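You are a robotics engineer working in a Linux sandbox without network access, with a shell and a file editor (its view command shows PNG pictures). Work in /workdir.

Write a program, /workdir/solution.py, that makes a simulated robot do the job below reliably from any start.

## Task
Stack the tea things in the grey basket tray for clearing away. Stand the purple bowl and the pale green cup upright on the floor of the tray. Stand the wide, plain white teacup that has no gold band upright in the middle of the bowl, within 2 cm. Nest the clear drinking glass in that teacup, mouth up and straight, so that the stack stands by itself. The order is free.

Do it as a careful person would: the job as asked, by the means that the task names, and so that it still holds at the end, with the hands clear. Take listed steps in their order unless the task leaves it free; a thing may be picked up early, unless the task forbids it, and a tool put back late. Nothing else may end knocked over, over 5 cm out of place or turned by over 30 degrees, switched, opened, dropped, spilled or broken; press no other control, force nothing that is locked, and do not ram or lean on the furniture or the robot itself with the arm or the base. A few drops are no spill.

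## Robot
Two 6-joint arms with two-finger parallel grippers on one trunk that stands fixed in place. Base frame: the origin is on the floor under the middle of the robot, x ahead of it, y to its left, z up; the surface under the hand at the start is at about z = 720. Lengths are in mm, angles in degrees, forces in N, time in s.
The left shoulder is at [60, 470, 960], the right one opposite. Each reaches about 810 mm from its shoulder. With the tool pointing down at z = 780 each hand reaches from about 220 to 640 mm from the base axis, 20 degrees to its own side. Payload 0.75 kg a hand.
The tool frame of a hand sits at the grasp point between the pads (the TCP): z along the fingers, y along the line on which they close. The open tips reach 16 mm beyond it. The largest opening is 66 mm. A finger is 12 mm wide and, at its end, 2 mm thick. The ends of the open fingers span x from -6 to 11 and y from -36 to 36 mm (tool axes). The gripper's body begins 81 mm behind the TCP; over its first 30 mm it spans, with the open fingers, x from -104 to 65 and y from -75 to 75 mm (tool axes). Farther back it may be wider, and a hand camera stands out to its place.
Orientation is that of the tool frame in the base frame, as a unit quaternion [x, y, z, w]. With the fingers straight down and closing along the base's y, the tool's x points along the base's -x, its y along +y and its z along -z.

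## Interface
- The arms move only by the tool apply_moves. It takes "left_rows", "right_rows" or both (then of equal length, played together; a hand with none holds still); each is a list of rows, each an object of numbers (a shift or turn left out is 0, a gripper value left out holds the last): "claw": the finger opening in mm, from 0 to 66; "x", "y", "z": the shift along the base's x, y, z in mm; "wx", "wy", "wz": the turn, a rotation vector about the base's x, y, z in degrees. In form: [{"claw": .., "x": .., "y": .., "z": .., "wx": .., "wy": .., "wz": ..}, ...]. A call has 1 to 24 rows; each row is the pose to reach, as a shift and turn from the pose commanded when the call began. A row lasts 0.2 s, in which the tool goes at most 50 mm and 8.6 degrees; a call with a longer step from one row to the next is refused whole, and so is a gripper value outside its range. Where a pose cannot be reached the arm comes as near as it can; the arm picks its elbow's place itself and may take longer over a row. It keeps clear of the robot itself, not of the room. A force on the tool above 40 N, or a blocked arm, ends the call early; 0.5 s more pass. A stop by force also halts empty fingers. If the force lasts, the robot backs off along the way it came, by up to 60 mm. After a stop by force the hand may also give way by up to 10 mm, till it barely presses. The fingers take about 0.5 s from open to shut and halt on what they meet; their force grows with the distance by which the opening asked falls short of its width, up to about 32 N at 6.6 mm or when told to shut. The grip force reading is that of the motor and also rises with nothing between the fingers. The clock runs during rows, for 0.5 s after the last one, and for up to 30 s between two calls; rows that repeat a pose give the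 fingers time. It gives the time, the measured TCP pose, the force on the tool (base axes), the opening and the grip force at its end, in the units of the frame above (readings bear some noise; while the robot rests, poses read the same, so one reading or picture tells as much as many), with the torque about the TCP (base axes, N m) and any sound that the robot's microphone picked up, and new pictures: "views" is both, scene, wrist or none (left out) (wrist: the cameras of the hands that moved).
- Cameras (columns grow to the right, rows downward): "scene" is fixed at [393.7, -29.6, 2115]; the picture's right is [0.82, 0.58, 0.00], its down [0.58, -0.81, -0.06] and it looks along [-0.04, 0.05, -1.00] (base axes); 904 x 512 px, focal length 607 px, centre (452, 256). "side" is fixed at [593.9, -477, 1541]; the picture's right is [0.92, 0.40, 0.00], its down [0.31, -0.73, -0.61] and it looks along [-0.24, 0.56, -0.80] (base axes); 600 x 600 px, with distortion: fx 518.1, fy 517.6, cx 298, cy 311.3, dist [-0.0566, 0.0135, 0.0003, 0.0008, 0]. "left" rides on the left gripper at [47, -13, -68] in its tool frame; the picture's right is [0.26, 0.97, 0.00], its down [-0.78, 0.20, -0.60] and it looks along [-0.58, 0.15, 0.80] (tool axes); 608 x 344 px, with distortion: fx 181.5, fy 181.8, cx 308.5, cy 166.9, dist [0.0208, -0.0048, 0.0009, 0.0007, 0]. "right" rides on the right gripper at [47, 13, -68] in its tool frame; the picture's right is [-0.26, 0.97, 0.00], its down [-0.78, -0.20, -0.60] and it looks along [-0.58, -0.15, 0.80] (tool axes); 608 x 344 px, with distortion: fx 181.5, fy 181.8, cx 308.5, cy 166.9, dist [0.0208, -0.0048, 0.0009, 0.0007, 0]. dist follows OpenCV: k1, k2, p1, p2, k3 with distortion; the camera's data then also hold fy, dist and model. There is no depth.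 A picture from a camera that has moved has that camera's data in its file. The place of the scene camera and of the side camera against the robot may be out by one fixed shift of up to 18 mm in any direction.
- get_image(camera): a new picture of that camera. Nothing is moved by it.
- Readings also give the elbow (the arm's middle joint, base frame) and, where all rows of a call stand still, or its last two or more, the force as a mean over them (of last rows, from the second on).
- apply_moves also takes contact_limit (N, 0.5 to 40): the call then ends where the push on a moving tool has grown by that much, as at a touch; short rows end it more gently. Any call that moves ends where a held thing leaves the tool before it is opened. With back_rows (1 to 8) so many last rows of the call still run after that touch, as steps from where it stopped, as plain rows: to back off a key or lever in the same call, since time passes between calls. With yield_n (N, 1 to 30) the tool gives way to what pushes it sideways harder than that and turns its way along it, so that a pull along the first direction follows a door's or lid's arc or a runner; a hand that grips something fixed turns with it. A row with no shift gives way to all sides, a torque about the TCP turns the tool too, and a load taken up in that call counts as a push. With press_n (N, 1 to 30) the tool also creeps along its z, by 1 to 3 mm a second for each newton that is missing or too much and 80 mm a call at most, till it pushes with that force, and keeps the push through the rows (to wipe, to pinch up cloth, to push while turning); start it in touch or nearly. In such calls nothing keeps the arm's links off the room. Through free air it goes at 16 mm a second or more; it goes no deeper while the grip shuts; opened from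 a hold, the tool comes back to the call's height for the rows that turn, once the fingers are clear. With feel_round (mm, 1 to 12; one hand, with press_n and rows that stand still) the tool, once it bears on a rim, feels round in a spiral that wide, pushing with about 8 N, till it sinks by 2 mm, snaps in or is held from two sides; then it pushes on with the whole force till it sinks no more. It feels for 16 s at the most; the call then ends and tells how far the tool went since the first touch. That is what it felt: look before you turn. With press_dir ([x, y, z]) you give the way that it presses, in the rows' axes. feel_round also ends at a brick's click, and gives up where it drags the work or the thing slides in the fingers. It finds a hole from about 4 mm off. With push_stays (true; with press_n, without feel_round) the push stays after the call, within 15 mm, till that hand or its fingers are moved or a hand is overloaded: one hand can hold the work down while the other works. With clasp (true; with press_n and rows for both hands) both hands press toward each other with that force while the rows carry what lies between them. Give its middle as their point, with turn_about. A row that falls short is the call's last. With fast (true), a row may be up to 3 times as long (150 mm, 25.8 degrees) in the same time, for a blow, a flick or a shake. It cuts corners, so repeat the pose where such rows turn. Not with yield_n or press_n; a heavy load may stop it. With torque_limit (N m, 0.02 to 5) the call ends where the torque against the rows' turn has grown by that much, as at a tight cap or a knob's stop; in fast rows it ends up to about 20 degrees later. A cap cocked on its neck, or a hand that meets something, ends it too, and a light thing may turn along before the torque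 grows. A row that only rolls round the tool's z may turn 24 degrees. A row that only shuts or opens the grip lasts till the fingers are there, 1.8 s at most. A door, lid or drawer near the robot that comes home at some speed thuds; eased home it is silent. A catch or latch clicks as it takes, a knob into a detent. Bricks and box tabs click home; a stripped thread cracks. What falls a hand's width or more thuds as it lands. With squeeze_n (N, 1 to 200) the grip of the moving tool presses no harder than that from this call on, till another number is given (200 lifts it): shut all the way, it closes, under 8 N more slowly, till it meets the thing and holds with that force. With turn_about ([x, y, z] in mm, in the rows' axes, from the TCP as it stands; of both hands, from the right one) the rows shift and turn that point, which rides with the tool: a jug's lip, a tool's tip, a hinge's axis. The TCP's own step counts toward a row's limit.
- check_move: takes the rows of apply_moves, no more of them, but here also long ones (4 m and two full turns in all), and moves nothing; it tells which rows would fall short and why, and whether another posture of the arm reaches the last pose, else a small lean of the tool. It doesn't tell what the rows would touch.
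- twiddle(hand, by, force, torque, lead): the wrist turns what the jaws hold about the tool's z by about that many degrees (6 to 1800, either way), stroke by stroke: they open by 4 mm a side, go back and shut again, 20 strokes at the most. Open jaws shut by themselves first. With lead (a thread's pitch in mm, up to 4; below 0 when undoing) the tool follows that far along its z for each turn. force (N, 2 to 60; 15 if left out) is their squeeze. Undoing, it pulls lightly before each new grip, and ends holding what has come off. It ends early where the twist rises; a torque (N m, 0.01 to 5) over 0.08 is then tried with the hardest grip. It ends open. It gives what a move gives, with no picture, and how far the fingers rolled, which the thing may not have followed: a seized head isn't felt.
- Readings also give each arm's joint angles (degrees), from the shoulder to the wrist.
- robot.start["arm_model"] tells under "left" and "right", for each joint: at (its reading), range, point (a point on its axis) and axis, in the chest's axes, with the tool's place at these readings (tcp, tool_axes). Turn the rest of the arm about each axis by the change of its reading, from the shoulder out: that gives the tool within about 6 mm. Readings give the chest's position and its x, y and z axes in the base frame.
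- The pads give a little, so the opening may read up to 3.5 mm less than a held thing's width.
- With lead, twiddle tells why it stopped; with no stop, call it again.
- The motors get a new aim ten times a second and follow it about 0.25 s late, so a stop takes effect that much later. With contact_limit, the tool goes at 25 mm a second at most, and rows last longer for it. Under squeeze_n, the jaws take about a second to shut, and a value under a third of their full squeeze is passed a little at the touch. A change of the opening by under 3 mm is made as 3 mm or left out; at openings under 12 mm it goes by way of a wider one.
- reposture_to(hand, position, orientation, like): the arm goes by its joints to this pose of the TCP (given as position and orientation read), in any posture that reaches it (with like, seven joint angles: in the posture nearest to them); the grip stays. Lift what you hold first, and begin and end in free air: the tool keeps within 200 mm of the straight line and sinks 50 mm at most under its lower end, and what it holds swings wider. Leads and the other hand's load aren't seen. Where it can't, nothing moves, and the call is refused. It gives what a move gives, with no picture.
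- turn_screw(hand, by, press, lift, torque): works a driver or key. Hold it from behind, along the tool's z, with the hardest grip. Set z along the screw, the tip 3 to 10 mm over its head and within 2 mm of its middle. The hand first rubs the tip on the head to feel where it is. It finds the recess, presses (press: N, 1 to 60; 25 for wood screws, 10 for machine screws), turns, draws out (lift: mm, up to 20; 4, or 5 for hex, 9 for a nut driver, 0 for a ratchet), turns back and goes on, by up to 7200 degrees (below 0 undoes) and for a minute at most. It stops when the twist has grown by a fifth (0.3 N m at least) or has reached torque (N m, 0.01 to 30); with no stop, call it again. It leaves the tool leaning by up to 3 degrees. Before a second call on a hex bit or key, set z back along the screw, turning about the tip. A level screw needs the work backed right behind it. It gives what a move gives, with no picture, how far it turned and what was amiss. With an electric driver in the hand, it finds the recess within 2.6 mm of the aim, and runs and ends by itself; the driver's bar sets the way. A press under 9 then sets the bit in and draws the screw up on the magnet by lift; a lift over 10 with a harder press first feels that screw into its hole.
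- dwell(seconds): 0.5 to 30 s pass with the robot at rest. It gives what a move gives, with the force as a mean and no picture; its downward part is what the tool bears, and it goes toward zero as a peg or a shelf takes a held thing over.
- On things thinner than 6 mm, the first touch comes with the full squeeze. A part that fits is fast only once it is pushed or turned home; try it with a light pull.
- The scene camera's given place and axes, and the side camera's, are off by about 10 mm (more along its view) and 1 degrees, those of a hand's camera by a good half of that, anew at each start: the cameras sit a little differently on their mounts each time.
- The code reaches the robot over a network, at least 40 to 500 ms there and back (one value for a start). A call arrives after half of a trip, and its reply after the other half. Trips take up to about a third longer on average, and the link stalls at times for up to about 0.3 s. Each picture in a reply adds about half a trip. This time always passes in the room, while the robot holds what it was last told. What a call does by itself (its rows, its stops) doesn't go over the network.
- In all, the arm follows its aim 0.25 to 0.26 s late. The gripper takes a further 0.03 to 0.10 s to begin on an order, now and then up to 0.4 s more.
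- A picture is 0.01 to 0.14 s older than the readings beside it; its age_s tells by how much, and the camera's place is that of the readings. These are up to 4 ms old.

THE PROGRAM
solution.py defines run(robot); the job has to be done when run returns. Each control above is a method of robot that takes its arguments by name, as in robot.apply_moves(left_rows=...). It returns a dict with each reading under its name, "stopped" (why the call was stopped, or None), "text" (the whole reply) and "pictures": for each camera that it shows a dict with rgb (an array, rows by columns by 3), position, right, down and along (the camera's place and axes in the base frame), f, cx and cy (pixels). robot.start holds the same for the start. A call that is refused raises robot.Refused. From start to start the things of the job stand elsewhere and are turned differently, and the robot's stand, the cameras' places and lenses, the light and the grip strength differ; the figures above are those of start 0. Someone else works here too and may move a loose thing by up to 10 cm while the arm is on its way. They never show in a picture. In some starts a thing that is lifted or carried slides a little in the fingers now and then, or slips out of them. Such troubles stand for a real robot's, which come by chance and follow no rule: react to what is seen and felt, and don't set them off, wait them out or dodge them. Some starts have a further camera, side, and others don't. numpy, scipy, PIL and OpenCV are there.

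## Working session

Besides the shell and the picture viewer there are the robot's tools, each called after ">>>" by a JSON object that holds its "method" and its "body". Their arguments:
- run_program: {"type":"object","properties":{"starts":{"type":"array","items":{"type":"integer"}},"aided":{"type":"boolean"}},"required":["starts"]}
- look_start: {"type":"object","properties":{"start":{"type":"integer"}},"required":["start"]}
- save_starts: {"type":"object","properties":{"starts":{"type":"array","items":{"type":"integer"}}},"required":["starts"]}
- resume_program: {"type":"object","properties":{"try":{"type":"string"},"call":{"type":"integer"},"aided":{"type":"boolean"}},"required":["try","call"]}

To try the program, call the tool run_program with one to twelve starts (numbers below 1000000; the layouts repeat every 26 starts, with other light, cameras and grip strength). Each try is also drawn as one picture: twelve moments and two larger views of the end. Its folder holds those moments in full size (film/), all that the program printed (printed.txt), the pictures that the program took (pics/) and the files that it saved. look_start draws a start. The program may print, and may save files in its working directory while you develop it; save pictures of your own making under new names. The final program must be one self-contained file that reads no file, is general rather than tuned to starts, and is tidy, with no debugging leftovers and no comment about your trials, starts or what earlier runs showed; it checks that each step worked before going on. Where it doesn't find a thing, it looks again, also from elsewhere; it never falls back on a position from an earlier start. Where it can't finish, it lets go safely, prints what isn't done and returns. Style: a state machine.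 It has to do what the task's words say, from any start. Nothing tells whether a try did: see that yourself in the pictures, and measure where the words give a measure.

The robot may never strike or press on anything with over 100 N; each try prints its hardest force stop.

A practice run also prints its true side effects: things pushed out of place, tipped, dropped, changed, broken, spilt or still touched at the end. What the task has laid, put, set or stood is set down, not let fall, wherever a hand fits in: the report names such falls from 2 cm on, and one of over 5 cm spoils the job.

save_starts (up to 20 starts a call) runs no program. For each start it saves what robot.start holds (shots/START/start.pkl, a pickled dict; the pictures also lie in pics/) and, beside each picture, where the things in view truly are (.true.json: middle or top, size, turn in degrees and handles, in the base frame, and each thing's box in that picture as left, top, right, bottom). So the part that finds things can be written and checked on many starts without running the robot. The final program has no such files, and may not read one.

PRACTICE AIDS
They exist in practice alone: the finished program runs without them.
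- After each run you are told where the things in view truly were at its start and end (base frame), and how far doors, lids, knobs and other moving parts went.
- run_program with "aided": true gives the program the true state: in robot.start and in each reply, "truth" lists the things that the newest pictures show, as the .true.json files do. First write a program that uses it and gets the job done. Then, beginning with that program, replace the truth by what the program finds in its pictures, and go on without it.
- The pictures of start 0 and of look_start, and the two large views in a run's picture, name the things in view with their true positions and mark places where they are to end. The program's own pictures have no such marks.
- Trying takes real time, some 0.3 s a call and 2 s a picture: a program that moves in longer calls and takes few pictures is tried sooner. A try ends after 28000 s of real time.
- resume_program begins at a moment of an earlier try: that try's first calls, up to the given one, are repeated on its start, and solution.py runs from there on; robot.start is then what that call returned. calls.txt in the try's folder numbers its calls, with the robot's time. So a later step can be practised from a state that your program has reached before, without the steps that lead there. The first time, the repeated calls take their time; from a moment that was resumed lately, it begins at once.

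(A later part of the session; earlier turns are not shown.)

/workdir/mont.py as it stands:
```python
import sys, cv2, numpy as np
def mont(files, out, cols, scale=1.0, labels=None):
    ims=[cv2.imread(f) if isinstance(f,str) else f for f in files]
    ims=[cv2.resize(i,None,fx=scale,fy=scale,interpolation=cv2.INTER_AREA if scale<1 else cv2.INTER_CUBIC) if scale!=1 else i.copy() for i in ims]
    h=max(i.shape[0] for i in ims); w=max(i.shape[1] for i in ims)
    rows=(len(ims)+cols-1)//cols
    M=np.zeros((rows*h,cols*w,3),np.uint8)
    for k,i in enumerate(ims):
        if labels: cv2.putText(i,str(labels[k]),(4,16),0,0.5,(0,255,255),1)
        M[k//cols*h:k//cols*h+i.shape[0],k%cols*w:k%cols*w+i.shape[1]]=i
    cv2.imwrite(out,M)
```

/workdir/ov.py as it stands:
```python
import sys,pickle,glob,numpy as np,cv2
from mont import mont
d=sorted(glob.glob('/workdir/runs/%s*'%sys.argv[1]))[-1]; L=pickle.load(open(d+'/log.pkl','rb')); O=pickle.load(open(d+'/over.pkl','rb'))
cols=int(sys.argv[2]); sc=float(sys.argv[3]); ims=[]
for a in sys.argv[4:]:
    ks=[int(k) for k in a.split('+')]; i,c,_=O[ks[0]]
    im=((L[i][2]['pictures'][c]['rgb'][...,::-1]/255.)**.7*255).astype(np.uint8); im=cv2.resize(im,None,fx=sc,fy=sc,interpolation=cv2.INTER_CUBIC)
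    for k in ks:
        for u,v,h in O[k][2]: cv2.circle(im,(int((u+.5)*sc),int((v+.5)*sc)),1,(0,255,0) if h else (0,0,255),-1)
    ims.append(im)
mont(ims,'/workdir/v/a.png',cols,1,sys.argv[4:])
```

```bash
cd /workdir && cat src/p4_scan.py src/p5_arm.py
```

```text
# --------------------------------------------------------- table-wide scan

PITCH = 2.5
GRID = np.stack(np.meshgrid(np.arange(150, 860, PITCH), np.arange(-620, 620, PITCH), indexing="ij"), -1)


def plan_edges(view, z):
    """A picture laid flat on the level z: its edges as doubled angles, and where it shows anything."""
    level = np.dstack([GRID, np.full(GRID.shape[:2], z)])
    pixels = view.project(level).astype(np.float32)
    plan = cv2.remap(np.log(view.rgb + 15), pixels, None, cv2.INTER_LINEAR)
    slope = np.gradient(plan, axis=0) + 1j * np.gradient(plan, axis=1)
    field = (slope ** 2).mean(2) / ((np.abs(slope) ** 2).mean(2) + 0.04 ** 2)
    shown = view.shows(pixels) & view.overlooks(level)
    return field * shown, shown


def rim_stencil(shape, yaw):
    """The edges that a vessel's rim should make in such a plan."""
    cells = int((np.linalg.norm(shape.core) + shape.radius) / PITCH) + 3
    steps = np.arange(-cells, cells + 1) * PITCH
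    own = (steps[:, None] + 1j * steps) * np.exp(-1j * yaw * RAD)
    spoke = (own.real - np.clip(own.real, -shape.core[0], shape.core[0])
             + 1j * (own.imag - np.clip(own.imag, -shape.core[1], shape.core[1])))
    weight = np.exp(-0.5 * ((np.abs(spoke) - shape.radius + 1) / 1.8) ** 2)
    return weight / weight.sum() * np.exp(2j * (np.angle(spoke) + yaw * RAD))


def correlate(image, stencil):
    return cv2.filter2D(image.astype(np.float32), -1, stencil, borderType=cv2.BORDER_CONSTANT)


def scan(views, shape, count):
    """The likeliest places of a vessel's rim over the whole table, as (score, pose)."""
    plans = [plan_edges(view, TABLE_Z + shape.height) for view in views]
    yaws = np.arange(0, 180, 3) if shape.core.any() else [0]
    scores = []
    for yaw in yaws:
        stencil = rim_stencil(shape, yaw)
        matches = [correlate(field.real, stencil.real) + correlate(field.imag, stencil.imag)
                   for field, _ in plans]
        seen = correlate(sum(shown for _, shown in plans), np.abs(stencil))
        scores.append(sum(0.3 * match + 0.7 * maximum_filter(match, 3) for match in matches) / (seen + 0.3))
    best, turned = np.max(scores, 0), np.argmax(scores, 0)
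    peaks = np.argwhere((best == maximum_filter(best, 13)) & (best > 0.1))
    peaks = sorted(map(tuple, peaks), key=lambda cell: -best[cell])[:count]
    return [(best[cell], Pose(np.r_[GRID[cell], TABLE_Z], turn(UP * yaws[turned[cell]]))) for cell in peaks]


def scan_fallen(views, shape, centre, doubt, count):
    """The likeliest poses of a vessel that lies on its side near a point.

    doubt tells what speaks against the vessel's filling each set of points.
    """
    shifts, found = np.array(list(product(range(-150, 151, 6), range(-150, 151, 6), [0])), float), []
    for way in range(0, 360, 12):
        pose = shape.laid(centre, way)
        scores = -doubt(pose.out(shape.bulk) + shifts[:, None])
        for view in views:
            edges = outline(view, shape.channel, shape, pose, [])
            some = slice(None, None, len(edges.points) // 30 + 1)
            pixels = view.project(edges.points[some] + shifts[:, None])
            evidence = edge_evidence(view, shape.channel, pixels, edges.normals[some], 2) * view.shows(pixels)
            scores += evidence.sum(1) / (evidence.shape[1] + 3) / len(views)
        found.append((scores.max(), pose.shifted(shifts[np.argmax(scores)])))
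    return [pose for _, pose in sorted(found, key=lambda entry: -entry[0])[:count]]


def with_handle(views, shape, pose):
    """A vessel's pose, spun about its axis to where a handle stands out light beside it."""
    options = [pose @ Pose(np.zeros(3), turn(UP * yaw)) for yaw in range(0, 360, 4)]
    points = np.array([option.out(shape.handle_points[1:-1]) for option in options])
    total, count = 0, 8
    for view in views:
        body = np.zeros_like(view.hidden)
        cv2.fillConvexPoly(body, cv2.convexHull(view.project(pose.out(shape.points)).astype(np.int32)), 1)
        pixels = view.project(points)
        aside = unit(np.gradient(pixels, axis=1))[..., ::-1] * [-1, 1] * 12 * view.scale(pose.p)
        rails = np.array([pixels, pixels - aside, pixels + aside])
        free = view.shows(rails).all(0) & (view.sample(cv2.dilate(body, None), pixels) == 0)
        light = view.sample(view.channels["clear"], rails)
        total += (np.clip((light[0] - light[1:].max(0)) / 25, -0.3, 1) * free).sum(1)
        count += free.sum(1)
    return options[np.argmax(total / count - (points[..., 2].min(1) < TABLE_Z - 5))]


# -------------------------------------------------------------------- arms

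class Arm:
    """One arm. Its poses are true ones: the readings corrected by what the pictures have shown.

    A soft joint sags under the weight that it bears and trails by its friction, so commands lead by both.
    SAG and DRAG are in degrees for each mm by which a degree of the joint lifts the tool.
    """

    SAG = np.array([0, 0.17, 0.06, 0, 0, 0])
    DRAG = np.array([0, 0.115, 0, 0, 0, 0])
    FRICTION = np.array([0.18, 0.2, 0.43, 0.13, 0.2, 0.17])
    LONGEST_CALL = 21

    def __init__(self, world, name):
        self.world, self.belief, self.name = world, world.belief, name
        start = world.reply
        chest = Pose(start["chest position"], squared(np.array(start["chest axes"]).T))
        self.chain = Chain(start["arm_model"][name], chest)
        self.rest = Pose([270, 450 * HANDS[name], 1040], DOWN)
        self.trend = np.zeros(6)

    def forget(self):
        self.belief.set(self.name + " joints", 0, [1.2, 0.8, 1, 3, 2.5, 3])
        self.belief.set(self.name + " mount", 0, [5, 5, 4, 0.5, 0.5, 0.3])
        self.forget_play()

    def forget_play(self):
        self.belief.set(self.name + " play", 0, [1, 1, 1, 0.2, 0.2, 0.2])

    def joints(self):
        return np.array(self.world.reply[self.name + "_joint angles"])[self.chain.used]

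    def opening(self):
        return self.world.reply[self.name + "_grip_width"]

    def upward_force(self):
        return self.world.reply[self.name + "_wrist_force"][2]

    def true_pose(self, joints):
        tool, moves = self.chain.forward(joints + self.belief[self.name + " joints"])
        play = self.belief[self.name + " play"]
        return Pose(tool.p + play[:3], turn(play[3:]) @ tool.R), moves

    def pose(self):
        return self.true_pose(self.joints())[0]

    def joints_for(self, pose):
        """The readings at which the tool is truly at the pose, or None."""
        play = self.belief[self.name + " play"]
        joints = self.chain.inverse(Pose(pose.p - play[:3], turn(-play[3:]) @ pose.R))
        return None if joints is None else joints - self.belief[self.name + " joints"]

    def distance(self, points):
        """How far points lie from the shoulder, seen from above."""
        return np.linalg.norm((points - self.chain.shoulder)[..., :2], axis=-1)

    def strain(self, pose):
        """How awkward a pose is: near full stretch, folded tight, the wrist straight or the hand spun far."""
        joints = self.joints_for(pose)
        low, high = self.chain.range.T
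        if joints is None or (joints < low + 8).any() or (joints > high - 8).any():
            return np.inf
        _, _, elbow, _, wrist, spin = joints
        if elbow < 32 or wrist < 15:
            return np.inf
        return (max(0, 60 - elbow, 2 * (elbow - 113), 35 - wrist) / 10) ** 2 + (spin / 130) ** 4

    def legs(self, pose, speed, about):
        """The joints along a move, in eased legs of one call each.

        A point that rides with the tool goes straight, unless that would stretch the arm out on the way.
        """
        now, goal = self.joints(), self.joints_for(pose)
        if goal is None:
            raise Trouble("a pose is out of the %s arm's reach" % self.name)
        here, moves = self.chain.forward(now)
        start, end = here @ Pose(about), self.chain.forward(goal)[0] @ Pose(about)
        change = Pose(end.p - start.p, end.R @ start.R.T).numbers()
        spin = (goal - now)[[0, 5]] @ moves[5, [0, 5]]
        change[5] = spin + wrap(change[5] - spin)
        length = max(np.linalg.norm(change[:3]) / speed, np.linalg.norm(change[3:]) / min(6, speed / 2.5),
                     np.abs(goal - now)[3:5].sum() / 6)
        count = int(1.5 * length / self.LONGEST_CALL) + 1
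        eased = np.linspace(0, 1, max(2, int(1.5 * length / count) + 1) + 1)
        eased -= 0.5 * np.sin(2 * np.pi * eased) / (2 * np.pi)
        shares = np.concatenate([(leg + eased) / count for leg in range(count)])
        steps = [Pose.of(change * share) for share in shares]
        way = [Pose(start.p + step.p, step.R @ start.R) @ Pose(-about) for step in steps]
        track = self.chain.follow(now, way)
        if track[:, 2].min() < min(now[2], goal[2], 50) - 3 or np.abs(track[-1] - goal).max() > 3:
            track = now + np.outer(shares, goal - now)
        return np.split(track, count)

    def command(self, joints):
        """The pose to command for the arm to stand at these readings, given each joint's last way."""
        lift = self.chain.forward(joints)[1][2]
        lead = self.SAG * lift + self.trend * (self.FRICTION + self.DRAG * np.abs(lift))
        return self.chain.forward(joints + lead)[0]

    def move(self, pose, speed=30, claw=None, about=np.zeros(3)):
        """Go to a pose at about speed mm a row. Gives why the arm was stopped, or None."""
        for track in self.legs(pose, speed, about):
            start, steps = self.command(self.joints()), []
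            moving = np.ptp(track, axis=0) > 0.12
            for row, joints in enumerate(track):
                ahead = track[min(row + 3, len(track) - 1)] - joints
                wanted = np.where(moving & (np.abs(ahead) > 0.02), np.sign(ahead), self.trend)
                self.trend += np.clip(wanted - self.trend, -0.7, 0.7) if row else wanted - self.trend
                steps.append(start.error_to(self.command(joints)))
            stopped = self.play(steps + steps[-1:], claw)
            if stopped:
                return stopped
        return None

    def play(self, steps, claw=None):
        rows = [dict(zip(("x", "y", "z", "wx", "wy", "wz"), map(float, step))) for step in steps]
        if claw is not None:
            rows = [dict(row, claw=float(claw)) for row in rows]
        reply = self.world.robot.apply_moves(**{self.name + "_rows": rows})
        self.world.reply = self.world.robot.dwell(seconds=0.5) if reply["stopped"] else reply
        return reply["stopped"]

    def go(self, pose, speed=30, within=np.inf, **options):
        """Move through free air, then take up what the soft joints have left undone."""
        for _ in range(3):
            stopped = self.move(pose, speed, **options)
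            if stopped:
                raise Trouble("the %s arm was stopped: %s" % (self.name, stopped))
            if self.miss(pose) < within:
                break

    def miss(self, pose):
        return np.linalg.norm(self.pose().error_to(pose) * [1, 1, 0.5, 1.5, 1.5, 0.5])

    def grip(self, claw):
        self.play([np.zeros(6)] * 3, claw)

    def withdraw(self, pose, speed):
        """Go to a pose, or as near to it as the arm gets without stretching out."""
        way = self.chain.shoulder - pose.out(self.chain.wrist)
        self.go(pose.shifted(unit(way) * max(0, np.linalg.norm(way) - 0.97 * self.chain.reach)), speed)

    def back_off(self, distance):
        self.withdraw(self.pose() @ Pose(-UP * distance), 8)

    def rise(self):
        if self.pose().p[2] < CLEAR_Z - 10:
            self.withdraw(self.pose().at_height(CLEAR_Z), 20)

    def parked(self):
        return np.linalg.norm(self.pose().p - self.rest.p) < 60

    def park(self):
        if not self.parked():
            self.rise()
            self.go(self.rest)

    def lookout(self, point, height, spin=0, pitch=0):
        """A pose from which the hand's camera has a point in clear view from that far above."""
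        way = bearing(point - self.chain.shoulder)
        axes = turn(UP * (way + spin * HANDS[self.name])) @ turn([0, pitch, 0]) @ DOWN
        gaze = axes @ [-0.33, 0, 0.94]
        pose = Pose(point + gaze * height / gaze[2] - axes @ HAND_CAMERA, axes)
        shifts = [heading(way) * distance for distance in np.arange(-200, 201, 20)]
        return min((pose.shifted(shift) for shift in shifts),
                   key=lambda option: self.strain(option) + (np.linalg.norm(option.p - pose.p) / 55) ** 2)
```

```bash
cd /workdir && cat src/p6_world.py src/p7_plan.py
```

```text
# ------------------------------------------------------------------- world

STANDING = np.array([0.3, 0.3, 0.3, 0.1, 0.1, 0.3])
STAND_CORNER = np.array([175.0, 850.0])
REACH = 690.0


class World:
    """Where the cameras, the hands and the things are, kept up to date from pictures.

    homes: where each thing stood when it was first taken up. last_held: where the hand last had it.
    latest: the fixed cameras' newest pictures. backdrops: those from before each thing was first taken up.
    mistaken: where things were sought in vain. tried: where the fingers have set out to take a thing.
    """

    def __init__(self, robot):
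        self.robot, self.reply, self.belief = robot, robot.start, Belief()
        self.fixed = [name for name in ("scene", "side") if name in robot.start["pictures"]]
        self.arms = {name: Arm(self, name) for name in HANDS}
        self.known, self.grey = set(), {}
        self.homes, self.last_held, self.mistaken, self.tried = {}, {}, [], []
        self.latest, self.backdrops = {}, {}
        self.forget()

    def forget(self):
        self.known.clear()
        self.grey.clear()
        for name in self.fixed:
            self.belief.set(name, 0, [10, 10, 14, 0.8, 0.8, 0.8])
        for name in SHAPES:
            self.belief.set(name, 0, STANDING)
        for arm in self.arms.values():
            arm.forget()

    def pose(self, name):
        return Pose.of(self.belief[name])

    def put(self, name, pose, sigma=0):
        self.belief.set(name, pose.numbers(), np.maximum(STANDING, sigma))
        self.known.add(name)

    def loosen(self, name, distance):
        self.belief.loosen(name, np.array([1, 1, 0, 0, 0, 0.2]) * distance)

    def put_loosely(self, name, pose, centre, errors):
        """Take a pose that may be out by the columns of errors: shifts, and turns about a centre."""
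        self.put(name, pose)
        self.belief.loosen(name, np.linalg.solve(pose.rates(), lever_arm(pose.p - centre) @ errors))

    def put_found(self, name, pose):
        """Take a pose that a search has given.

        A thing that has been handled may have come to lean, and a fallen one may lie on its handle.
        """
        if fallen(pose):
            prop = 4 if SHAPES[name].handle else 0.5
            self.put_loosely(name, pose, SHAPES[name].middle(pose), np.diag([6, 6, prop, 2 * prop, 2 * prop, 8]))
        else:
            self.put(name, pose, [4, 4, 2, 5, 5, 0] if name in self.last_held else [3, 3, 0, 0, 0, 1.5])

    def others(self, *names):
        return [(SHAPES[other], self.pose(other)) for other in sorted(self.known - set(names))]

    def inside(self, point, name):
        shape = SHAPES[name]
        return name in self.known and shape.spread(self.pose(name).into(point)) < shape.radius

    def view(self, camera):
        picture = self.robot.get_image(camera=camera)["pictures"][camera]
        if camera not in self.arms:
            view = self.latest[camera] = View(camera, picture)
            view.place(self.belief)
            return view
        self.arms[camera].forget_play()
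        view = HandView(self.arms[camera], picture)
        view.place(self.belief)
        view.hide_fingers(5)
        return view

    def edges(self, view, name):
        """A thing's outline; over the pale tray a pale cup may be lighter or darker than its ground."""
        shape, pose = SHAPES[name], self.pose(name)
        channel = "clear" if shape.handle and self.inside(pose.p, "tray") else shape.channel
        return outline(view, channel, shape, pose, self.others(name))

    def refine(self, views, names, camera_free=True):
        """Fit the named things, and with them the cameras, to pictures. Gives a Sighting for each pair."""
        def models():
            parts = {}
            for view, name in product(views, names):
                camera, pose, edges = view.place(self.belief), self.pose(name), self.edges(view, name)
                flow = -edges.flow(view.pose.p) @ camera * camera_free
                telling = [1, 1, 1, 1, 1, SHAPES[name].core.any()]
                flow[..., self.belief.slot[name]] = edges.flow(pose.p) @ pose.rates() * telling
                parts[view, name] = edges, flow
            return parts

        return fit(self.belief, models)

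    def observe(self, view, names):
        """Refine, leaving out each thing that does not lie on the edges. Gives the things confirmed."""
        names = [name for name in names if name in self.known]
        while names:
            saved = self.belief.save()
            sightings = self.refine([view], names)
            margins = {name: sighting.support - SHAPES[name].least_support
                       for (_, name), sighting in sightings.items() if sighting.count}
            if min(margins.values(), default=0) >= 0:
                return {name for name in names if sightings[view, name].good(0)}
            self.belief.restore(saved)
            view.place(self.belief)
            names.remove(min(margins, key=margins.get))
        return set()

    def fit_fingers(self, view):
        """Find the hand camera's mount from where it sees its own open fingers."""
        def models():
            camera, parts = view.place(self.belief), {}
            mount = self.belief.slot[view.name + " mount"]
            for side in (-1, 1):
                corners = view.finger_points(FINGER_TIP[::side], side)
                edges = Edges(view, "dark", corners[:-1], corners[1:])
                flow = np.zeros((len(edges.points), 2, len(self.belief.mean)))
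                flow[..., mount] = -edges.flow(view.pose.p) @ camera[:, mount]
                parts[side] = edges, flow
            return parts

        saved = self.belief.save()
        view.hidden[:] = 0
        found = all(sighting.good(0.35) for sighting in fit(self.belief, models, noise=3).values())
        if not found:
            self.belief.restore(saved)
        view.place(self.belief)
        view.hide_fingers(5)
        return found

    def fit_held(self, view, name, held):
        """A thing's pose in the tool frame, and whether the picture bears it out.

        It is the last known one, unless the picture shows that the thing has slid.
        """
        best = view.tool @ held
        self.put(name, best)
        support = Sighting(self.edges(view, name)).support
        slips = np.kron(np.eye(2), view.tool.R) * [3, 1, 4, 2, 6, 4]
        for slide in (0, 8, 16, 24):
            wanted = max(0.4, support) + 0.06 + slide / 150
            if wanted < 1:
                self.put_loosely(name, view.tool @ held.shifted(UP * slide), view.tool.p, slips)
                sighting = self.refine([view], [name], camera_free=False)[view, name]
                if sighting.good(wanted):
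                    best, support = self.pose(name), sighting.support
        self.put(name, best)
        return view.tool.inverse() @ best, support > 0.3

    def note_grey(self, view):
        """Take the tray's floor as this camera's grey."""
        floor = np.vstack([SHAPES["tray"].ring(-inset, 3) for inset in (10, 40, 70)])
        colours = view.colours(self.pose("tray").out(floor))
        if len(colours) > 50:
            self.grey.setdefault(view.name, np.median(colours[len(colours) // 2:], 0))

    def mismatch(self, name, pose, views):
        """How far the colours at a place are from those of the named thing."""
        shape, features = SHAPES[name], []
        mouth, surround = (np.vstack([shape.ring(shape.radius * share, shape.height, 40) for share in shares])
                           for shares in (np.linspace(0.6, 0.97, 6), (1.3, 1.6)))
        for view in views:
            within, without = view.colours(pose.out(mouth)), view.colours(pose.out(surround))
            within = within[within.max(1) < np.log(250)]
            if view.name in self.grey and len(within) > 80 and len(without) > 20:
                colour = np.median(within[len(within) // 2:], 0)
                red, green, blue = colour - self.grey[view.name]
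                features.append([colour.mean() - np.median(without.mean(1)),
                                 green - (red + blue) / 2, blue - green])
        if shape.looks is None or not features or shape.clear and fallen(pose):
            return 0.0
        feature = np.median(features, 0)
        return np.abs(feature - np.clip(feature, *np.transpose(shape.looks))) @ [0.8, 8, 2]

    def misgiving(self, name, pose, views):
        """What speaks against a thing's being at a place.

        That is its colours, having been sought there in vain, and being far from where the hand had it.
        """
        in_vain = sum(np.linalg.norm(pose.p - place) < 15 for place in self.mistaken)
        way = np.linalg.norm(pose.p - self.last_held[name]) if name in self.last_held else 0
        lying = self.doubt_lying(name, pose.out(SHAPES[name].bulk)) if fallen(pose) else 0
        return self.mismatch(name, pose, views) + 0.1 * in_vain + max(0, way - 200) / 500 + lying

    def doubt_lying(self, name, points):
        """What speaks against a fallen thing's filling a set of points.

        That is another vessel's wall running through them, or the fixed cameras seeing no change there.
        """
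        doubt, same, shown = 0, 0, 1
        for shape, pose in self.others(name):
            gaps = shape.spread(pose.into(points)) - shape.radius_at(30)
            doubt += 0.3 * (gaps.min(-1) * gaps.max(-1) < 0)
        for before in self.backdrops.get(name, ()):
            now = self.latest[before.name]
            pixels = now.project(points)
            change = np.abs(now.sample(now.channels["clear"] - before.channels["clear"], pixels))
            same += (now.shows(pixels) & (change < 7)).sum(-1)
            shown += now.shows(pixels).sum(-1)
        return doubt + 0.5 * np.maximum(same / shown - 0.25, 0)

    def rest(self, name, pose):
        """A pose found by its rim, stood on whatever is under it; None if another thing is there."""
        shape, z = SHAPES[name], TABLE_Z
        for other, place in self.others(name):
            if shape.core.any() or shape.radius > other.radius + other.core[0] + 5:
                continue
            spread = other.spread(place.into(pose.p))
            if other.seat and spread < other.radius - 0.8 * shape.rings[-1, 0]:
                z = max(z, place.p[2] + other.seat)
            elif spread < other.radius + 0.6 * shape.radius:
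                return None
        return pose.at_height(z)

    def try_guess(self, name, guess, views):
        """Fit a thing from a guess and keep nothing of it; gives how well it is borne out, and its pose."""
        saved, known = self.belief.save(), set(self.known)
        self.put_found(name, guess)
        views = [view for view in views if view.overlooks(guess.p)]
        sightings = self.refine(views, [name]).values()
        pose, self.known = self.pose(name), known
        self.belief.restore(saved)
        for view in views:
            view.place(self.belief)
        weights = np.minimum([sighting.count for sighting in sightings], 50)
        support = weights @ [sighting.support for sighting in sightings] / max(weights.sum() + 3, 28)
        return support - self.misgiving(name, pose, views), pose

    def guesses(self, name, views):
        """Where a thing may be: upright anywhere within reach, or, once handled, as last seen or fallen."""
        shape, ranked = SHAPES[name], []
        for score, pose in scan(views, shape, 10):
            pose = self.rest(name, pose)
            if pose is not None and min(arm.distance(pose.p) for arm in self.arms.values()) < REACH:
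                ranked.append((score - self.misgiving(name, pose, views), pose))
        ranked.sort(key=lambda entry: -entry[0])
        yield from (pose for score, pose in ranked[:3] if score > 0.2)
        if name in self.last_held:
            last = self.pose(name)
            stood = self.rest(name, last)
            if stood is not None and last.p[2] < stood.p[2] + 8:
                yield last
            if shape.lying:
                yield from scan_fallen(views, shape, last.p, partial(self.doubt_lying, name), 5)

    def locate(self, name, views):
        """Search pictures for a thing. Where it is not found, all stays as it was."""
        shape, best = SHAPES[name], None
        wanted = shape.least_support + 0.05
        for guess in self.guesses(name, views):
            support, pose = self.try_guess(name, guess, views)
            if support > wanted:
                wanted, best = support, pose
            if wanted > shape.least_support + 0.3:
                break
        if best is not None:
            self.put_found(name, with_handle(views, shape, best) if shape.handle else best)
        return best is not None

    def room(self, points, *skipped):
        """The least gap between points and the table, the robot's stand or any vessel but the skipped ones."""
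        gaps = [shape.gap(pose.into(points)) for shape, pose in self.others(*skipped)]
        return min(gaps + [points[:, 2].min() - TABLE_Z, (points[:, ::2] - STAND_CORNER).max(1).min()])


# ---------------------------------------------------------------- planning

BASES = {"bowl": "tray", "cup": "tray", "teacup": "bowl", "glass": "teacup"}
CLAW_TO_TAKE = {"bowl": 40, "cup": 28, "teacup": 30, "glass": 30}
CLAW_TO_LEAVE = {"bowl": 32, "cup": 24, "teacup": 16, "glass": 30}
CLAW_WIDE = 66
OFF_CENTRE = {"teacup": 16, "glass": 9}
ANGLES = range(0, 360, 15)
# Ways to pinch a wall, as pitch, share of the full depth and cost: a slanted finger cannot go as deep.
PINCHES = [(0, 1, 0), (0, 0.4, 6)] + [(side * pitch, share, pitch / 7) for pitch, share
                                      in ((10, 0.7), (20, 0.4), (32, 0.35), (45, 0.35)) for side in (-1, 1)]


def in_place(world, name):
    """Whether a thing stands upright where the task wants it."""
    base = BASES[name]
    if not {name, base} <= world.known:
        return False
    pose = world.pose(name)
    foot = world.pose(base).into(pose.p)
    if pose.tilt() > 6 or abs(foot[2] - SHAPES[base].seat) > 6:
        return False
    if base != "tray":
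        return np.linalg.norm(foot[:2]) < OFF_CENTRE[name]
    return world.inside(pose.p, "tray") and not (name == "cup" and world.inside(pose.p, "bowl"))


def ready(world, base):
    """Whether things may be stood in a base."""
    return base in world.known and (base == "tray" or in_place(world, base) and ready(world, BASES[base]))


def tightness(gap, wanted=12):
    return np.where(gap < 0.5, np.inf, 14 * np.maximum(0, 1 - gap / wanted) ** 2)


def tray_spots(world):
    """The places, in the tray's frame, where bowl and cup have the most room within easy reach.

    Both arms have to reach the bowl; the cup needs only the arm that is nearest to it.
    """
    tray, frame, arms = SHAPES["tray"], world.pose("tray"), list(world.arms.values())
    grid = np.array(list(product(range(-84, 85, 6), range(-126, 127, 6), [tray.seat])), float)
    spots, costs = {}, {}
    for name, scale in (("bowl", 55), ("cup", 72)):
        if name == "cup" and name in world.known:
            arms = [min(arms, key=lambda arm: arm.distance(world.pose("cup").p))]
        reach = np.max([arm.distance(frame.out(grid)) for arm in arms], 0)
        walls = tray.core + tray.rings[-1, 0] - 2 - np.abs(grid[:, :2]) - SHAPES[name].radius_at(30)
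        spots[name], costs[name] = grid, (np.maximum(0, reach - 500) / scale) ** 4 + tightness(walls, 28).sum(1)
        if in_place(world, name):
            spots[name], costs[name] = frame.into(world.pose(name).p)[None], np.zeros(1)
    gaps = cdist(spots["bowl"], spots["cup"]) - SHAPES["bowl"].radius - SHAPES["cup"].radius
    total = costs["bowl"][:, None] + costs["cup"] + tightness(gaps, 32)
    bowl, cup = np.unravel_index(np.argmin(total), total.shape)
    return {"bowl": spots["bowl"][bowl], "cup": spots["cup"][cup]}


def spot_for(world, name, base):
    """Where a thing's foot belongs, in its base's frame; without a base, that is where it first stood."""
    if base is None:
        return world.homes[name]
    return tray_spots(world)[name] if base == "tray" else UP * SHAPES[base].seat


def goal_pose(world, base, spot, yaw, grip):
    """Where a thing is to stand; in the bowl it goes a little off the middle, for its handle and the finger."""
    goal = Pose(spot if base is None else world.pose(base).out(spot), turn(UP * yaw))
    return goal @ Pose([-6.5, -5 * unit(grip.p[:2])[1], 0]) if base == "bowl" else goal


def above(tool):
    """The pose from which the hand comes down to a thing."""
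    return tool.at_height(max(CLEAR_Z + 10, tool.p[2] + 90))


def hand_cost(world, arm, name, tool, claw):
    """What speaks against a pose of the hand at a thing, and against the way down to it.

    The hand has to slant down steeply enough for the wrist to stay off the table.
    """
    if tool.R[2, 2] > -0.55:
        return np.inf
    strain = 0.0
    for pose in (above(tool), tool @ Pose(-UP * 65), tool):
        strain += arm.strain(pose) / 3
        if strain == np.inf:
            return strain
    hand = tool.out(hand_points(claw))
    return strain + tightness(min(world.room(hand - tool.R[:, 2] * back, name) for back in (0, 25)))


def plan_placing(world, arm, name, base, spot, grip):
    """The cost and the yaw of the best way to set down a thing that is held by this grip."""
    start, options = arm.joints_for(world.pose(name) @ grip), []
    for yaw in ANGLES:
        goal = goal_pose(world, base, spot, yaw, grip)
        cost = hand_cost(world, arm, name, goal @ grip, CLAW_TO_LEAVE[name])
        if cost < np.inf and SHAPES[name].handle and base != "bowl":
            cost += tightness(world.room(goal.out(SHAPES[name].handle_points), name) - 5)
        if cost < np.inf and start is not None:
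            cost += abs(arm.joints_for(goal @ grip)[5] - start[5]) / 100
        options.append((cost, yaw))
    return min(options)


def claw_to_take(world, name):
    """In the tray there is less room to open the fingers."""
    return (CLAW_TO_LEAVE if world.inside(world.pose(name).p, "tray") else CLAW_TO_TAKE)[name]


def taking_cost(world, arm, name, grip):
    """What speaks against a grip on a thing as it stands, such as having been tried there before."""
    pose, claw = world.pose(name), claw_to_take(world, name)
    tool = pose @ grip
    tries = sum(np.linalg.norm(tool.p - place) < 25 for place in world.tried)
    cost = hand_cost(world, arm, name, tool, claw) + 3 * tries
    if cost < np.inf and fallen(pose):
        cost += arm.strain(above(pose.upright() @ grip)) / 3
    return cost + tightness(SHAPES[name].gap(grip.out(hand_points(claw)), wall=False), 20)


def plan_taking(world, name, base, spot):
    """The cost, the arm and the grip of the best way to take a thing up and set it down at its spot.

    A hand's camera looks to one side, so one of the two ways round (flip) shows more of the thing.
    """
    least, best = np.inf, (None, None)
    for (pitch, share, cost), arm, flip in product(PINCHES, world.arms.values(), (-1, 1)):
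        extra = cost + arm.distance(world.pose(name).p) / 100 + 1.5 * (flip == HANDS[arm.name])
        if extra + 1 >= least:
            continue
        grips = [SHAPES[name].grip(azimuth, flip, pitch, share) for azimuth in ANGLES]
        costs = [extra + taking_cost(world, arm, name, grip) for grip in grips]
        for index in np.argsort(costs)[::2]:
            if costs[index] + 1 < least:
                total = costs[index] + plan_placing(world, arm, name, base, spot, grips[index])[0]
                if total < least:
                    least, best = total, (arm, grips[index])
    return (least, *best)


def plan_turning(world, name):
    """The cost, the arm, the grip and the goal of the best way to turn a lying thing so that it can be stood up.

    For that it has to lie across the arm's way, with its mouth to the arm's own side.
    The hand's camera sees all of it only from the side of its foot (flip below 0).
    """
    shape, pose, home, options = SHAPES[name], world.pose(name), world.homes[name], []
    for arm, flip, pitch, aside in product(world.arms.values(), (-1, 1), (-35, -20, 0, 20, 35), (25, 50)):
        way = bearing(home - arm.chain.shoulder) + 100 * HANDS[arm.name]
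        laid = shape.laid(home + heading(way) * aside, way)
        taking, laying = shape.across(pose, flip, pitch), shape.across(laid, flip, pitch)
        cost = 16 + (aside + abs(pitch)) / 20 + 2 * flip
        cost += sum(hand_cost(world, arm, name, tool, CLAW_WIDE) for tool in (taking, laying))
        cost += tightness(world.room(laid.out(shape.points) + UP * 20, name), 20)
        grip = pose.inverse() @ taking
        options.append((cost, arm, grip, laying @ grip.inverse()))
    return min(options, key=lambda option: option[0])


def carry_height(world, name, start, end):
    """How high a thing's foot has to be to pass over all that is near the straight way."""
    way, sweep = between(start, end, 20), max(SHAPES[name].radius, SHAPES[name].handle) + 25
    tops = [pose.p[2] + shape.height for shape, pose in world.others(name)
            if shape.spread(pose.into(way)).min() < max(shape.radius, shape.handle) + sweep]
    return max(tops + [TABLE_Z + 40]) + 30
```

```bash
cd /workdir && cat src/p8_job.py devtools.py mk.py
```

```text
# ------------------------------------------------------- the state machine

class Job:
    """Each state is a method that does one step, checks it and gives the next state.

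    name is the thing in work and base what it is being taken to, or None for its place on the table.
    held is its pose in the tool frame for as long as it is in the fingers.
    laid is its goal if it is only being turned round on its side, else None.
    A thing that has slipped out of them is taken up and set down anew, wherever it has landed.
    """

    ATTEMPTS = 10
    TROUBLES = 30
    LOOKOUTS = ((340, 0, 0), (230, -35, 10), (260, 110, 25), (280, 55, 10), (300, -60, 20), (250, 0, -10))
    CLOSE_LOOKOUTS = ((280, 45, 15), (280, -45, -5))

    def __init__(self, robot):
        self.robot, self.world = robot, World(robot)
        self.attempts, self.setbacks, self.views = dict.fromkeys(BASES, 0), 0, []
        self.name = self.base = self.arm = self.grip = self.held = self.spot = self.yaw = self.laid = None
        self.calibrated, self.slipped = False, set()

    def run(self):
        state, troubles = self.survey, 0
        while state is not None:
            try:
                state = state()
            except (Trouble, self.robot.Refused) as trouble:
                print("%s: %s" % (state.__name__, trouble))
                troubles += 1
                if troubles < self.TROUBLES or self.held is not None:
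                    state = self.recover
                else:
                    state = None if state == self.give_up else self.give_up
        for name, base in BASES.items():
            if not (in_place(self.world, name) and ready(self.world, base)):
                print("Not done: the %s does not stand in the %s." % (SHAPES[name].label, SHAPES[base].label))
            elif name in self.slipped:
                print("Not done: the %s fell into its place and was not set down." % SHAPES[name].label)

    # Looking

    def standing(self):
        return [name for name in SHAPES if self.held is None or name != self.name]

    def look(self):
        """A picture from the working hand; gives the things that it confirms."""
        world = self.world
        view = world.view(self.arm.name)
        self.views = [view]
        if self.held is not None:
            world.put(self.name, view.tool @ self.held)
        seen = world.observe(view, [name for name in self.standing()
                                    if np.linalg.norm((world.pose(name).p - view.tool.p)[:2]) < 330])
        if self.held is not None:
            self.held, confirmed = world.fit_held(view, self.name, self.held)
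            if confirmed:
                seen.add(self.name)
        return seen

    def look_at(self, name):
        self.world.loosen(name, 3)
        if name not in self.look():
            self.world.mistaken.append(self.world.pose(name).p)
            self.world.known.discard(name)
            raise Trouble("the %s is not where it was" % SHAPES[name].label)

    def look_from(self, arm, point, *place):
        arm.go(arm.lookout(point, *place), claw=52)
        return self.world.view(arm.name)

    def overview(self):
        """Confirm the standing things in the fixed cameras, and search for those that are not there."""
        world, seen = self.world, set()
        for camera in world.fixed:
            view = world.view(camera)
            confirmed = world.observe(view, self.standing())
            if "tray" in confirmed:
                world.note_grey(view)
            self.views.append(view)
            seen |= confirmed
        for view in self.views:
            view.place(world.belief)
        placed = {name for name in BASES if in_place(world, name)}
        for name in self.standing():
            if name not in seen and (name not in placed or BASES[name] not in placed | seen):
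                world.locate(name, self.views)
                placed.discard(name)
        self.views = []

    def hunt(self, name):
        """Look for a thing from the hands, all over the table."""
        for (x, y), arm in product(((400, 260), (400, 0), (560, 200), (330, 420)), self.world.arms.values()):
            view = self.look_from(arm, np.array([x, y * HANDS[arm.name], TABLE_Z]), 360, 0, 15)
            self.world.observe(view, SHAPES)
            arm.park()
            if self.world.locate(name, [view]):
                return True
        return False

    # Holding

    def gripping(self):
        least, most = (45, 63) if self.laid else (1, 9)
        return least < self.arm.opening() < most

    def open_up(self):
        self.arm.grip(CLAW_WIDE if self.laid else CLAW_TO_LEAVE[self.name])

    def hanging(self):
        return self.arm.pose() @ self.held

    def let_go(self):
        """Note that the thing is out of the hand, somewhere about there."""
        self.world.put(self.name, self.hanging())
        self.world.known.discard(self.name)
        self.world.last_held[self.name], self.held = self.hanging().p, None

    def goal(self):
        return self.laid or goal_pose(self.world, self.base, self.spot, self.yaw, self.grip)

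    def bring(self, pose, speed, within=np.inf):
        """Move the held thing to a pose."""
        self.arm.go(pose @ self.held.inverse(), speed, within, about=self.held.p)
        if not self.gripping():
            raise Trouble("the %s has left the fingers" % SHAPES[self.name].label)

    def bring_over(self):
        """Settle on a goal, and carry the held thing to above it, upright and clear of all else."""
        self.spot = spot_for(self.world, self.name, self.base)
        cost, self.yaw = plan_placing(self.world, self.arm, self.name, self.base, self.spot, self.held.inverse())
        if cost == np.inf:
            raise Trouble("there is no way to set the %s down" % SHAPES[self.name].label)
        start, goal = self.hanging().upright(), self.goal()
        middle = (start.p + goal.p) / 2
        first, second = (carry_height(self.world, self.name, end, middle) for end in (start.p, goal.p))
        if start.p[2] < first - 5:
            self.bring(start.at_height(first), 14)
            self.look()
        spins = [self.arm.joints_for(pose @ self.held.inverse()) for pose in (start, goal)]
        if first != second and all(joints is not None for joints in spins):
            halfway = self.arm.true_pose(np.mean(spins, 0))[0] @ self.held
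            self.bring(Pose(middle, halfway.upright().R).at_height(max(first, second)), 18)
            first = second
        self.bring(goal.at_height(max(first, second)), 18)

    def bears(self, pose, force=-np.inf):
        """Ease the held thing down to a pose; whether it has come to bear on something before, with that force."""
        stopped = self.arm.move(pose @ self.held.inverse(), 4)
        return bool(stopped) or self.hanging().p[2] > pose.p[2] + 3 and self.arm.upward_force() > force

    # States

    def survey(self):
        """Clear the view and find the tray."""
        world = self.world
        world.forget()
        for arm in world.arms.values():
            arm.park()
        if not any(world.locate("tray", [world.view(camera)]) for camera in world.fixed) and not self.hunt("tray"):
            return None
        world.loosen("tray", 20)
        return self.calibrate

    def calibrate(self):
        """Look at the tray from each hand in several postures, to learn how its readings are out."""
        world, self.views = self.world, []
        for arm in world.arms.values():
            views = []
            for place in self.LOOKOUTS:
                if len(views) < 4:
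                    view = self.look_from(arm, world.pose("tray").p, *place)
                    world.fit_fingers(view)
                    if world.observe(view, ["tray"]):
                        world.note_grey(view)
                        views.append(view)
            arm.park()
            if len(views) < 3:
                raise Trouble("the %s hand's camera does not make out the tray" % arm.name)
            self.views += views
        self.calibrated = True
        return self.choose

    def choose(self):
        """See how all stands, and pick the next thing whose base is ready."""
        world = self.world
        for arm in world.arms.values():
            arm.park()
        self.overview()
        for name, base in BASES.items():
            if in_place(world, name) and name not in self.slipped or self.attempts[name] >= self.ATTEMPTS:
                continue
            if base == "tray" or ready(world, base):
                self.name, self.base, self.setbacks = name, base, 0
                self.attempts[name] += 1
                return self.plan if {name, base} <= world.known else self.seek
        return None

    def seek(self):
        """Look from elsewhere for a thing that the fixed cameras do not show."""
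        missing = self.name if self.base in self.world.known else self.base
        if not self.hunt(missing):
            self.attempts[self.name] += 4
            raise Trouble("the %s is nowhere to be seen" % SHAPES[missing].label)
        return self.plan if self.name in self.world.known else self.choose

    def plan(self):
        """Pick the arm and the grip. A fallen thing is first stood up on the table, and turned round for that."""
        world, name, shape = self.world, self.name, SHAPES[self.name]
        if fallen(world.pose(name)):
            self.base = None
        options = [(*plan_taking(world, name, self.base, spot_for(world, name, self.base)), None)]
        if fallen(world.pose(name)) and shape.waist:
            options.append(plan_turning(world, name))
        cost, self.arm, self.grip, self.laid = min(options, key=lambda option: option[0])
        if cost == np.inf:
            raise Trouble("no grip on the %s will do" % shape.label)
        return self.approach

    def approach(self):
        """Bring the open fingers near the thing, under the eye of the hand's camera."""
        world, name = self.world, self.name
        world.tried.append(world.pose(name).out(self.grip.p))
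        claw = CLAW_WIDE if self.laid else claw_to_take(world, name)
        self.arm.go(above(world.pose(name) @ self.grip), claw=claw)
        self.look_at(name)
        for back in (65, 38):
            self.arm.go(world.pose(name) @ self.grip @ Pose(-UP * back), 20, within=4)
            self.look_at(name)
        return self.take

    def take(self):
        world, name, arm = self.world, self.name, self.arm
        arm.go(world.pose(name) @ self.grip, 8)
        self.look_at(name)
        world.homes.setdefault(name, world.pose(name).p)
        world.backdrops.setdefault(name, list(world.latest.values()))
        if arm.miss(world.pose(name) @ self.grip) > 2.5:
            arm.go(world.pose(name) @ self.grip, 8, within=2.5)
        arm.grip(0)
        self.held = self.grip.inverse()
        if not self.gripping():
            raise Trouble("the fingers have missed the %s" % SHAPES[name].label)
        return self.lift

    def lift(self):
        self.bring(self.hanging().shifted(UP * 25), 7)
        if self.laid:
            return self.turn_round
        return self.carry if self.name in self.look() else self.let_down

    def turn_round(self):
        for pose in (self.hanging(), self.laid):
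            self.bring(pose.at_height(CLEAR_Z - 30), 14)
        self.bring(self.laid.shifted(UP * 12), 10, within=2.5)
        return self.set_down

    def carry(self):
        self.bring_over()
        if self.base is not None:
            self.look_at(self.base)
        return self.lower

    def lower(self):
        for height in (SHAPES[self.base or "tray"].height + 8, 35, 12):
            self.bring(self.goal().shifted(UP * height), 10, within=2.5)
            self.look()
        if self.arm.miss(self.goal().shifted(UP * 12) @ self.held.inverse()) > 3:
            self.bring(self.goal().shifted(UP * 12), 8, within=2.5)
        return self.set_down

    def set_down(self):
        goal, label = self.goal(), SHAPES[self.name].label
        if not any(self.bears(goal.shifted(-UP * depth)) for depth in (5, 10, 15, 20)):
            raise Trouble("nothing bears the %s" % label)
        if not self.gripping():
            raise Trouble("the %s has left the fingers" % label)
        if self.hanging().p[2] > goal.p[2] + 7:
            raise Trouble("the %s rests on something" % label)
        return self.release

    def release(self):
        pose = Pose(self.hanging().p, self.goal().R).at_height(self.goal().p[2])
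        self.open_up()
        if self.gripping():
            raise Trouble("the fingers have not opened")
        self.let_go()
        self.slipped.discard(self.name)
        if self.laid:
            self.world.put_found(self.name, pose)
        elif self.base == "teacup":
            self.world.put(self.name, pose, [2, 2, 1.5, 3, 3, 0])
        else:
            self.world.put(self.name, pose, [3, 3, 1, 0.5, 0.5, 0])
        self.arm.back_off(45)
        return self.check

    def check(self):
        self.look_at(self.name)
        if self.base is None and SHAPES[self.name].handle:
            self.world.known.discard(self.name)
        if self.base is not None and not in_place(self.world, self.name):
            raise Trouble("the %s does not stand as it should" % SHAPES[self.name].label)
        return self.choose

    def recover(self):
        """After a failed step, try on with a thing that is still held; else get the hand clear."""
        if not self.calibrated:
            return self.survey
        if self.held is not None and self.gripping():
            self.setbacks += 1
            return self.let_down if self.laid or self.setbacks >= 5 else self.regroup
        if self.held is not None:
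            self.let_go()
            self.slipped.add(self.name)
        if self.arm is None or self.arm.parked():
            return self.choose
        self.arm.back_off(45)
        return self.choose if self.name in self.world.known else self.retrace

    def retrace(self):
        """Look closely round where a thing was last seen: it may have been moved, or have fallen."""
        world, self.views = self.world, []
        point = world.pose(self.name).at_height(TABLE_Z).p
        self.arm.rise()
        for place in self.CLOSE_LOOKOUTS:
            self.views.append(self.look_from(self.arm, point, *place))
            world.observe(self.views[-1], SHAPES)
        return self.choose

    def regroup(self):
        """Stand back with the held thing and find its base again; failing that, put the thing back."""
        base, self.base = self.base, None
        self.look()
        self.bring_over()
        self.look()
        self.overview()
        if self.setbacks < 3 and ready(self.world, base):
            self.base = base
        return self.carry

    def let_down(self):
        """Lower a thing that cannot be carried on, till it pushes harder than friction would, and let go."""
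        here = self.hanging()
        try:
            any(self.bears(here.at_height(z), force=9) for z in np.arange(here.p[2] - 5, TABLE_Z - 30, -5))
        finally:
            self.let_go()
            self.open_up()
        return self.recover

    def give_up(self):
        for arm in self.world.arms.values():
            arm.park()
        return None


def run(robot):
    Job(robot).run()


# ---- dev
import pickle, time
np.set_printoptions(precision=1, suppress=True, linewidth=200)
TRACE=[]; OVER=[]; REC=[None]
def tr(*a): TRACE.append('%3d '%(len(REC[0].log)-1)+' '.join(str(x) for x in a))
class Rec:
    def __init__(s, robot):
        s.r=robot; s.start=robot.start; s.Refused=robot.Refused; s.log=[('start',{},robot.start)]; s.truth={}; s.note(robot.start); REC[0]=s
    def note(s,r):
        for o in r.get('truth') or []:
            k={'purple plastic bowl':'bowl','teacup':'teacup','gold-banded cup':'cup','drinking glass':'glass','grey basket tray':'tray'}.get(o['name'])
            if k and 'centre' in o and not (k=='cup' and o['centre'][0]>680): s.truth[k]=o
    def __getattr__(s,name):
        f=getattr(s.r,name)
        def call(**kw):
            try: r=f(**kw)
            except s.Refused as e: s.log.append((name,kw,str(e))); raise
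            s.log.append((name,kw,{k:v for k,v in r.items() if k!='arm_model'})); s.note(r); return r
        return call
    def t(s,k):
        o=s.truth.get(k)
        if not o: return ''
        p=np.r_[o['centre'][:2],o['foot_top_z'][0]]-{'teacup':12.5,'cup':14.5}.get(k,0)*heading(o['yaw'])
        return 'TRUE %s tilt %s yaw %s'%(p,o['tilt'],o['yaw'])
def hook(cls,name,after):
    f=getattr(cls,name)
    def g(s,*a,**k):
        r=f(s,*a,**k); after(s,r,*a,**k); return r
    g.__name__=name; setattr(cls,name,g)
def on_move(s,r,pose,speed=32,*a,**k):
    tr('  move',s.name,pose.p,'v',speed,'err',pose.error_to(s.pose()),'F',np.array(s.world.reply[s.name+'_wrist_force']),'w',s.opening(),'elb %.0f j6 %.0f'%(s.joints()[2],s.joints()[5]),('STOP '+r) if r else '')
hook(Arm,'move',on_move)
_fit=fit
def fit(belief,models,**k):
    r=_fit(belief,models,**k); m=models()
    if m:
        v=next(iter(m.values()))[0].view; pts=[]
        for n,(e,_) in m.items():
            if e.view is not v: continue
            o,st=e.find(3); pts.append(np.c_[e.pixels,(np.abs(o)<1.3)&(st>3)])
        OVER.append((v.index,v.name,np.vstack(pts).astype(np.float32)))
        tr('  fit#%d'%(len(OVER)-1),v.name,' '.join('%s %d/%.2f'%(n[1] if isinstance(n,tuple) else n,x.count,x.support) for n,x in r.items()))
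    return r
SNAPS=[]; JOB=[None]; STATE=['']
def on_view(s,r,camera):
    r.index=len(REC[0].log)-1; j=JOB[0]
    SNAPS.append(dict(i=r.index,camera=camera,state=STATE[0],name=j.name,mean=s.belief.mean.copy(),cov=s.belief.cov.copy(),slot=dict(s.belief.slot),known=set(s.known),
        grey=dict(s.grey),homes=dict(s.homes),last_held=dict(s.last_held),held=None if j.held is None else (j.held.p,j.held.R),grip=None if j.grip is None else (j.grip.p,j.grip.R),truth=dict(REC[0].truth)))
hook(World,'view',on_view)
hook(World,'locate',lambda s,r,name,views: tr(' locate',name,len(views),r,s.belief[name],REC[0].t(name)))
hook(World,'try_guess',lambda s,r,name,guess,views: tr('  guess',name,guess.numbers(),'-> %.2f'%r[0],r[1].numbers()))
hook(World,'fit_held',lambda s,r,view,name,held: tr(' held',name,(held.inverse()@r[0]).numbers(),s.belief[name],REC[0].t(name)))
hook(Job,'look_at',lambda s,r,name: tr(' at',name,s.world.belief[name],REC[0].t(name)))
def state(name):
    f=getattr(Job,name)
    def g(s):
        STATE[0]=name; tr('==',name,s.name,'cpu %.0f'%time.process_time())
        try: r=f(s)
        except Exception as e: tr('!! TROUBLE',name,e); raise
        if name=='plan': tr(' grip',s.arm.name,s.grip.p,'laid' if s.laid else '','pitch %.0f'%(np.arcsin(s.grip.R[2,0])/RAD))
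        if name=='calibrate': tr([(s.world.belief[h+' joints'],s.world.belief[h+' mount']) for h in HANDS])
        if name in('release','take','set_down'): tr(' w',s.arm.opening(),REC[0].t(s.name))
        return r
    g.__name__=name; setattr(Job,name,g)
for n in 'survey calibrate choose plan turn_round approach take lift carry lower set_down release check recover retrace seek regroup let_down give_up'.split():
    if hasattr(Job,n): state(n)
def run(robot):
    robot=Rec(robot)
    JOB[0]=Job(robot)
    try: JOB[0].run()
    finally:
        open('trace.txt','w').write('\n'.join(TRACE)+'\n'); pickle.dump(SNAPS,open('snaps.pkl','wb')); pickle.dump(OVER,open('over.pkl','wb')); pickle.dump(robot.log,open('log.pkl','wb'))
import sys,glob
src=''.join(open(f).read() for f in sorted(glob.glob('/workdir/src/p*.py')))
extra=''.join(open(f).read() for f in sys.argv[1:])
open('/workdir/lib.py','w').write(src)
open('/workdir/solution.py','w').write(src+extra)
```

```bash
cd /workdir && head -40 runs/035_start113/trace.txt && python3 ov.py 035_start113 2 1.1 0 2 4 6 8 10
```

```text
  0 == survey None cpu 0
  1   move left [ 270.  450. 1040.] v 30 err [ 0.1 -0.8 -2.7  0.   0.4  0. ] F [11.3 -2.3  3.5] w 66.0 elb 121 j6 6 
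  2   move right [ 270. -450. 1040.] v 30 err [-0.4  0.4 -3.  -0.2  0.1  0.3] F [10.8  2.   2.7] w 66.0 elb 121 j6 6 
  3   fit#0 scene tray 148/0.97
  3   guess tray [480. -25. 720.   0.   0.  90.] -> 0.91 [479.5 -24.2 720.   -0.   -0.   89.6]
  3  locate tray 1 True [479.5 -24.2 720.   -0.   -0.   89.6] TRUE [460. -11. 720.] tilt 0 yaw -90.0
  3 == calibrate None cpu 2
  4   move left [393.8  76.7 992. ] v 30 err [ 1.4  0.7  0.2  0.2 -0.3  0.1] F [-11.3  13.7  -4.7] w 52.0 elb 53 j6 0 
  5   fit#1 left -1 48/0.85 1 45/0.16
  5   fit#2 left tray 114/0.68
  6   move left [404.   80.3 874.9] v 30 err [ 0.6 -1.6 -0.1 -0.4  0.2 -0.2] F [-15.3  19.3  -0.4] w 52.0 elb 56 j6 -33 
  7   fit#3 left -1 57/0.91 1 54/0.93
  7   fit#4 left tray 73/0.90
  9   move left [465.1  61.1 898.5] v 30 err [ 0.2  0.9 -0.6  0.1  0.1  0.2] F [-12.3   9.3   1.7] w 52.0 elb 52 j6 95 
 10   fit#5 left -1 57/0.49 1 55/0.76
 10   fit#6 left tray 86/0.63
 11   move left [397.   71.6 924.9] v 30 err [-0.7  0.6  0.2  0.1  0.2  0.2] F [ 19.6 -20.2  -0.5] w 52.0 elb 54 j6 53 
 12   fit#7 left -1 57/0.70 1 55/0.69
 12   fit#8 left tray 123/0.67
 13   move left [ 270.  450. 1040.] v 30 err [-0.4  0.   1.4 -0.  -0.2 -0.3] F [10.8 -3.6  3.8] w 52.0 elb 121 j6 6 
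 14   move right [ 410.2 -100.   992. ] v 30 err [ 1.3  0.6 -0.4  0.2 -0.  -0. ] F [-15.1 -16.9  -7.2] w 52.0 elb 56 j6 -0 
 15   fit#9 right -1 41/0.39 1 41/0.98
 15   fit#10 right tray 109/0.81
 16   move right [422.  -90.7 874.9] v 30 err [ 0.8  0.8  0.4 -0.3 -0.1  0.1] F [-14.1 -19.2  -0.6] w 52.0 elb 53 j6 -37 
 17   fit#11 right -1 41/0.41 1 40/0.88
 17   fit#12 right tray 179/0.97
 19   move right [472.3 -85.9 898.5] v 30 err [ 0.3  0.2  0.8 -0.1 -0.3  0.1] F [20.3 16.3 -2. ] w 52.0 elb 57 j6 88 
 20   fit#13 right -1 41/0.51 1 39/0.46
 20   fit#14 right tray 109/1.00
 21   move right [415.6 -78.  924.9] v 30 err [-0.4  0.9 -1.5 -0.1  0.5  0.1] F [-18.1 -20.2  -3.8] w 52.0 elb 49 j6 49 
 22   fit#15 right -1 41/0.39 1 40/0.85
 22   fit#16 right tray 113/1.00
 24   move right [ 270. -450. 1040.] v 30 err [-0.2  0.1  0.9 -0.1 -0.1  0.1] F [11.   3.2  3. ] w 52.0 elb 121 j6 2 
 24 [(array([ 0.8, -1.1, -0.7, -0.8,  1.6, -1.2]), array([-10.3,   0.8,   9.7,  -0.3,  -0.4,  -0.2])), (array([-3.8, -0.2, -0.4,  5.1,  0.1,  3.6]), array([ 2.6,  4. , -6.2, -0.1, -0.2,  0. ]))]
 24 == choose None cpu 3
 25   fit#17 scene tray 148/0.97
 26   fit#18 side tray 177/0.96
 26   fit#19 left bowl 0/0.00 bowl 0/0.00 bowl 8/0.00 bowl 46/0.17 bowl 19/1.00 bowl 79/0.66 bowl 51/1.00
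 26   guess bowl [350.  362.5 720.    0.    0.    0. ] -> 0.62 [349.7 364.6 719.9  -0.   -0.    0. ]
 26  locate bowl 10 True [349.7 364.6 719.9  -0.   -0.    0. ] TRUE [321. 372. 720.] tilt 0 yaw 56.0
```

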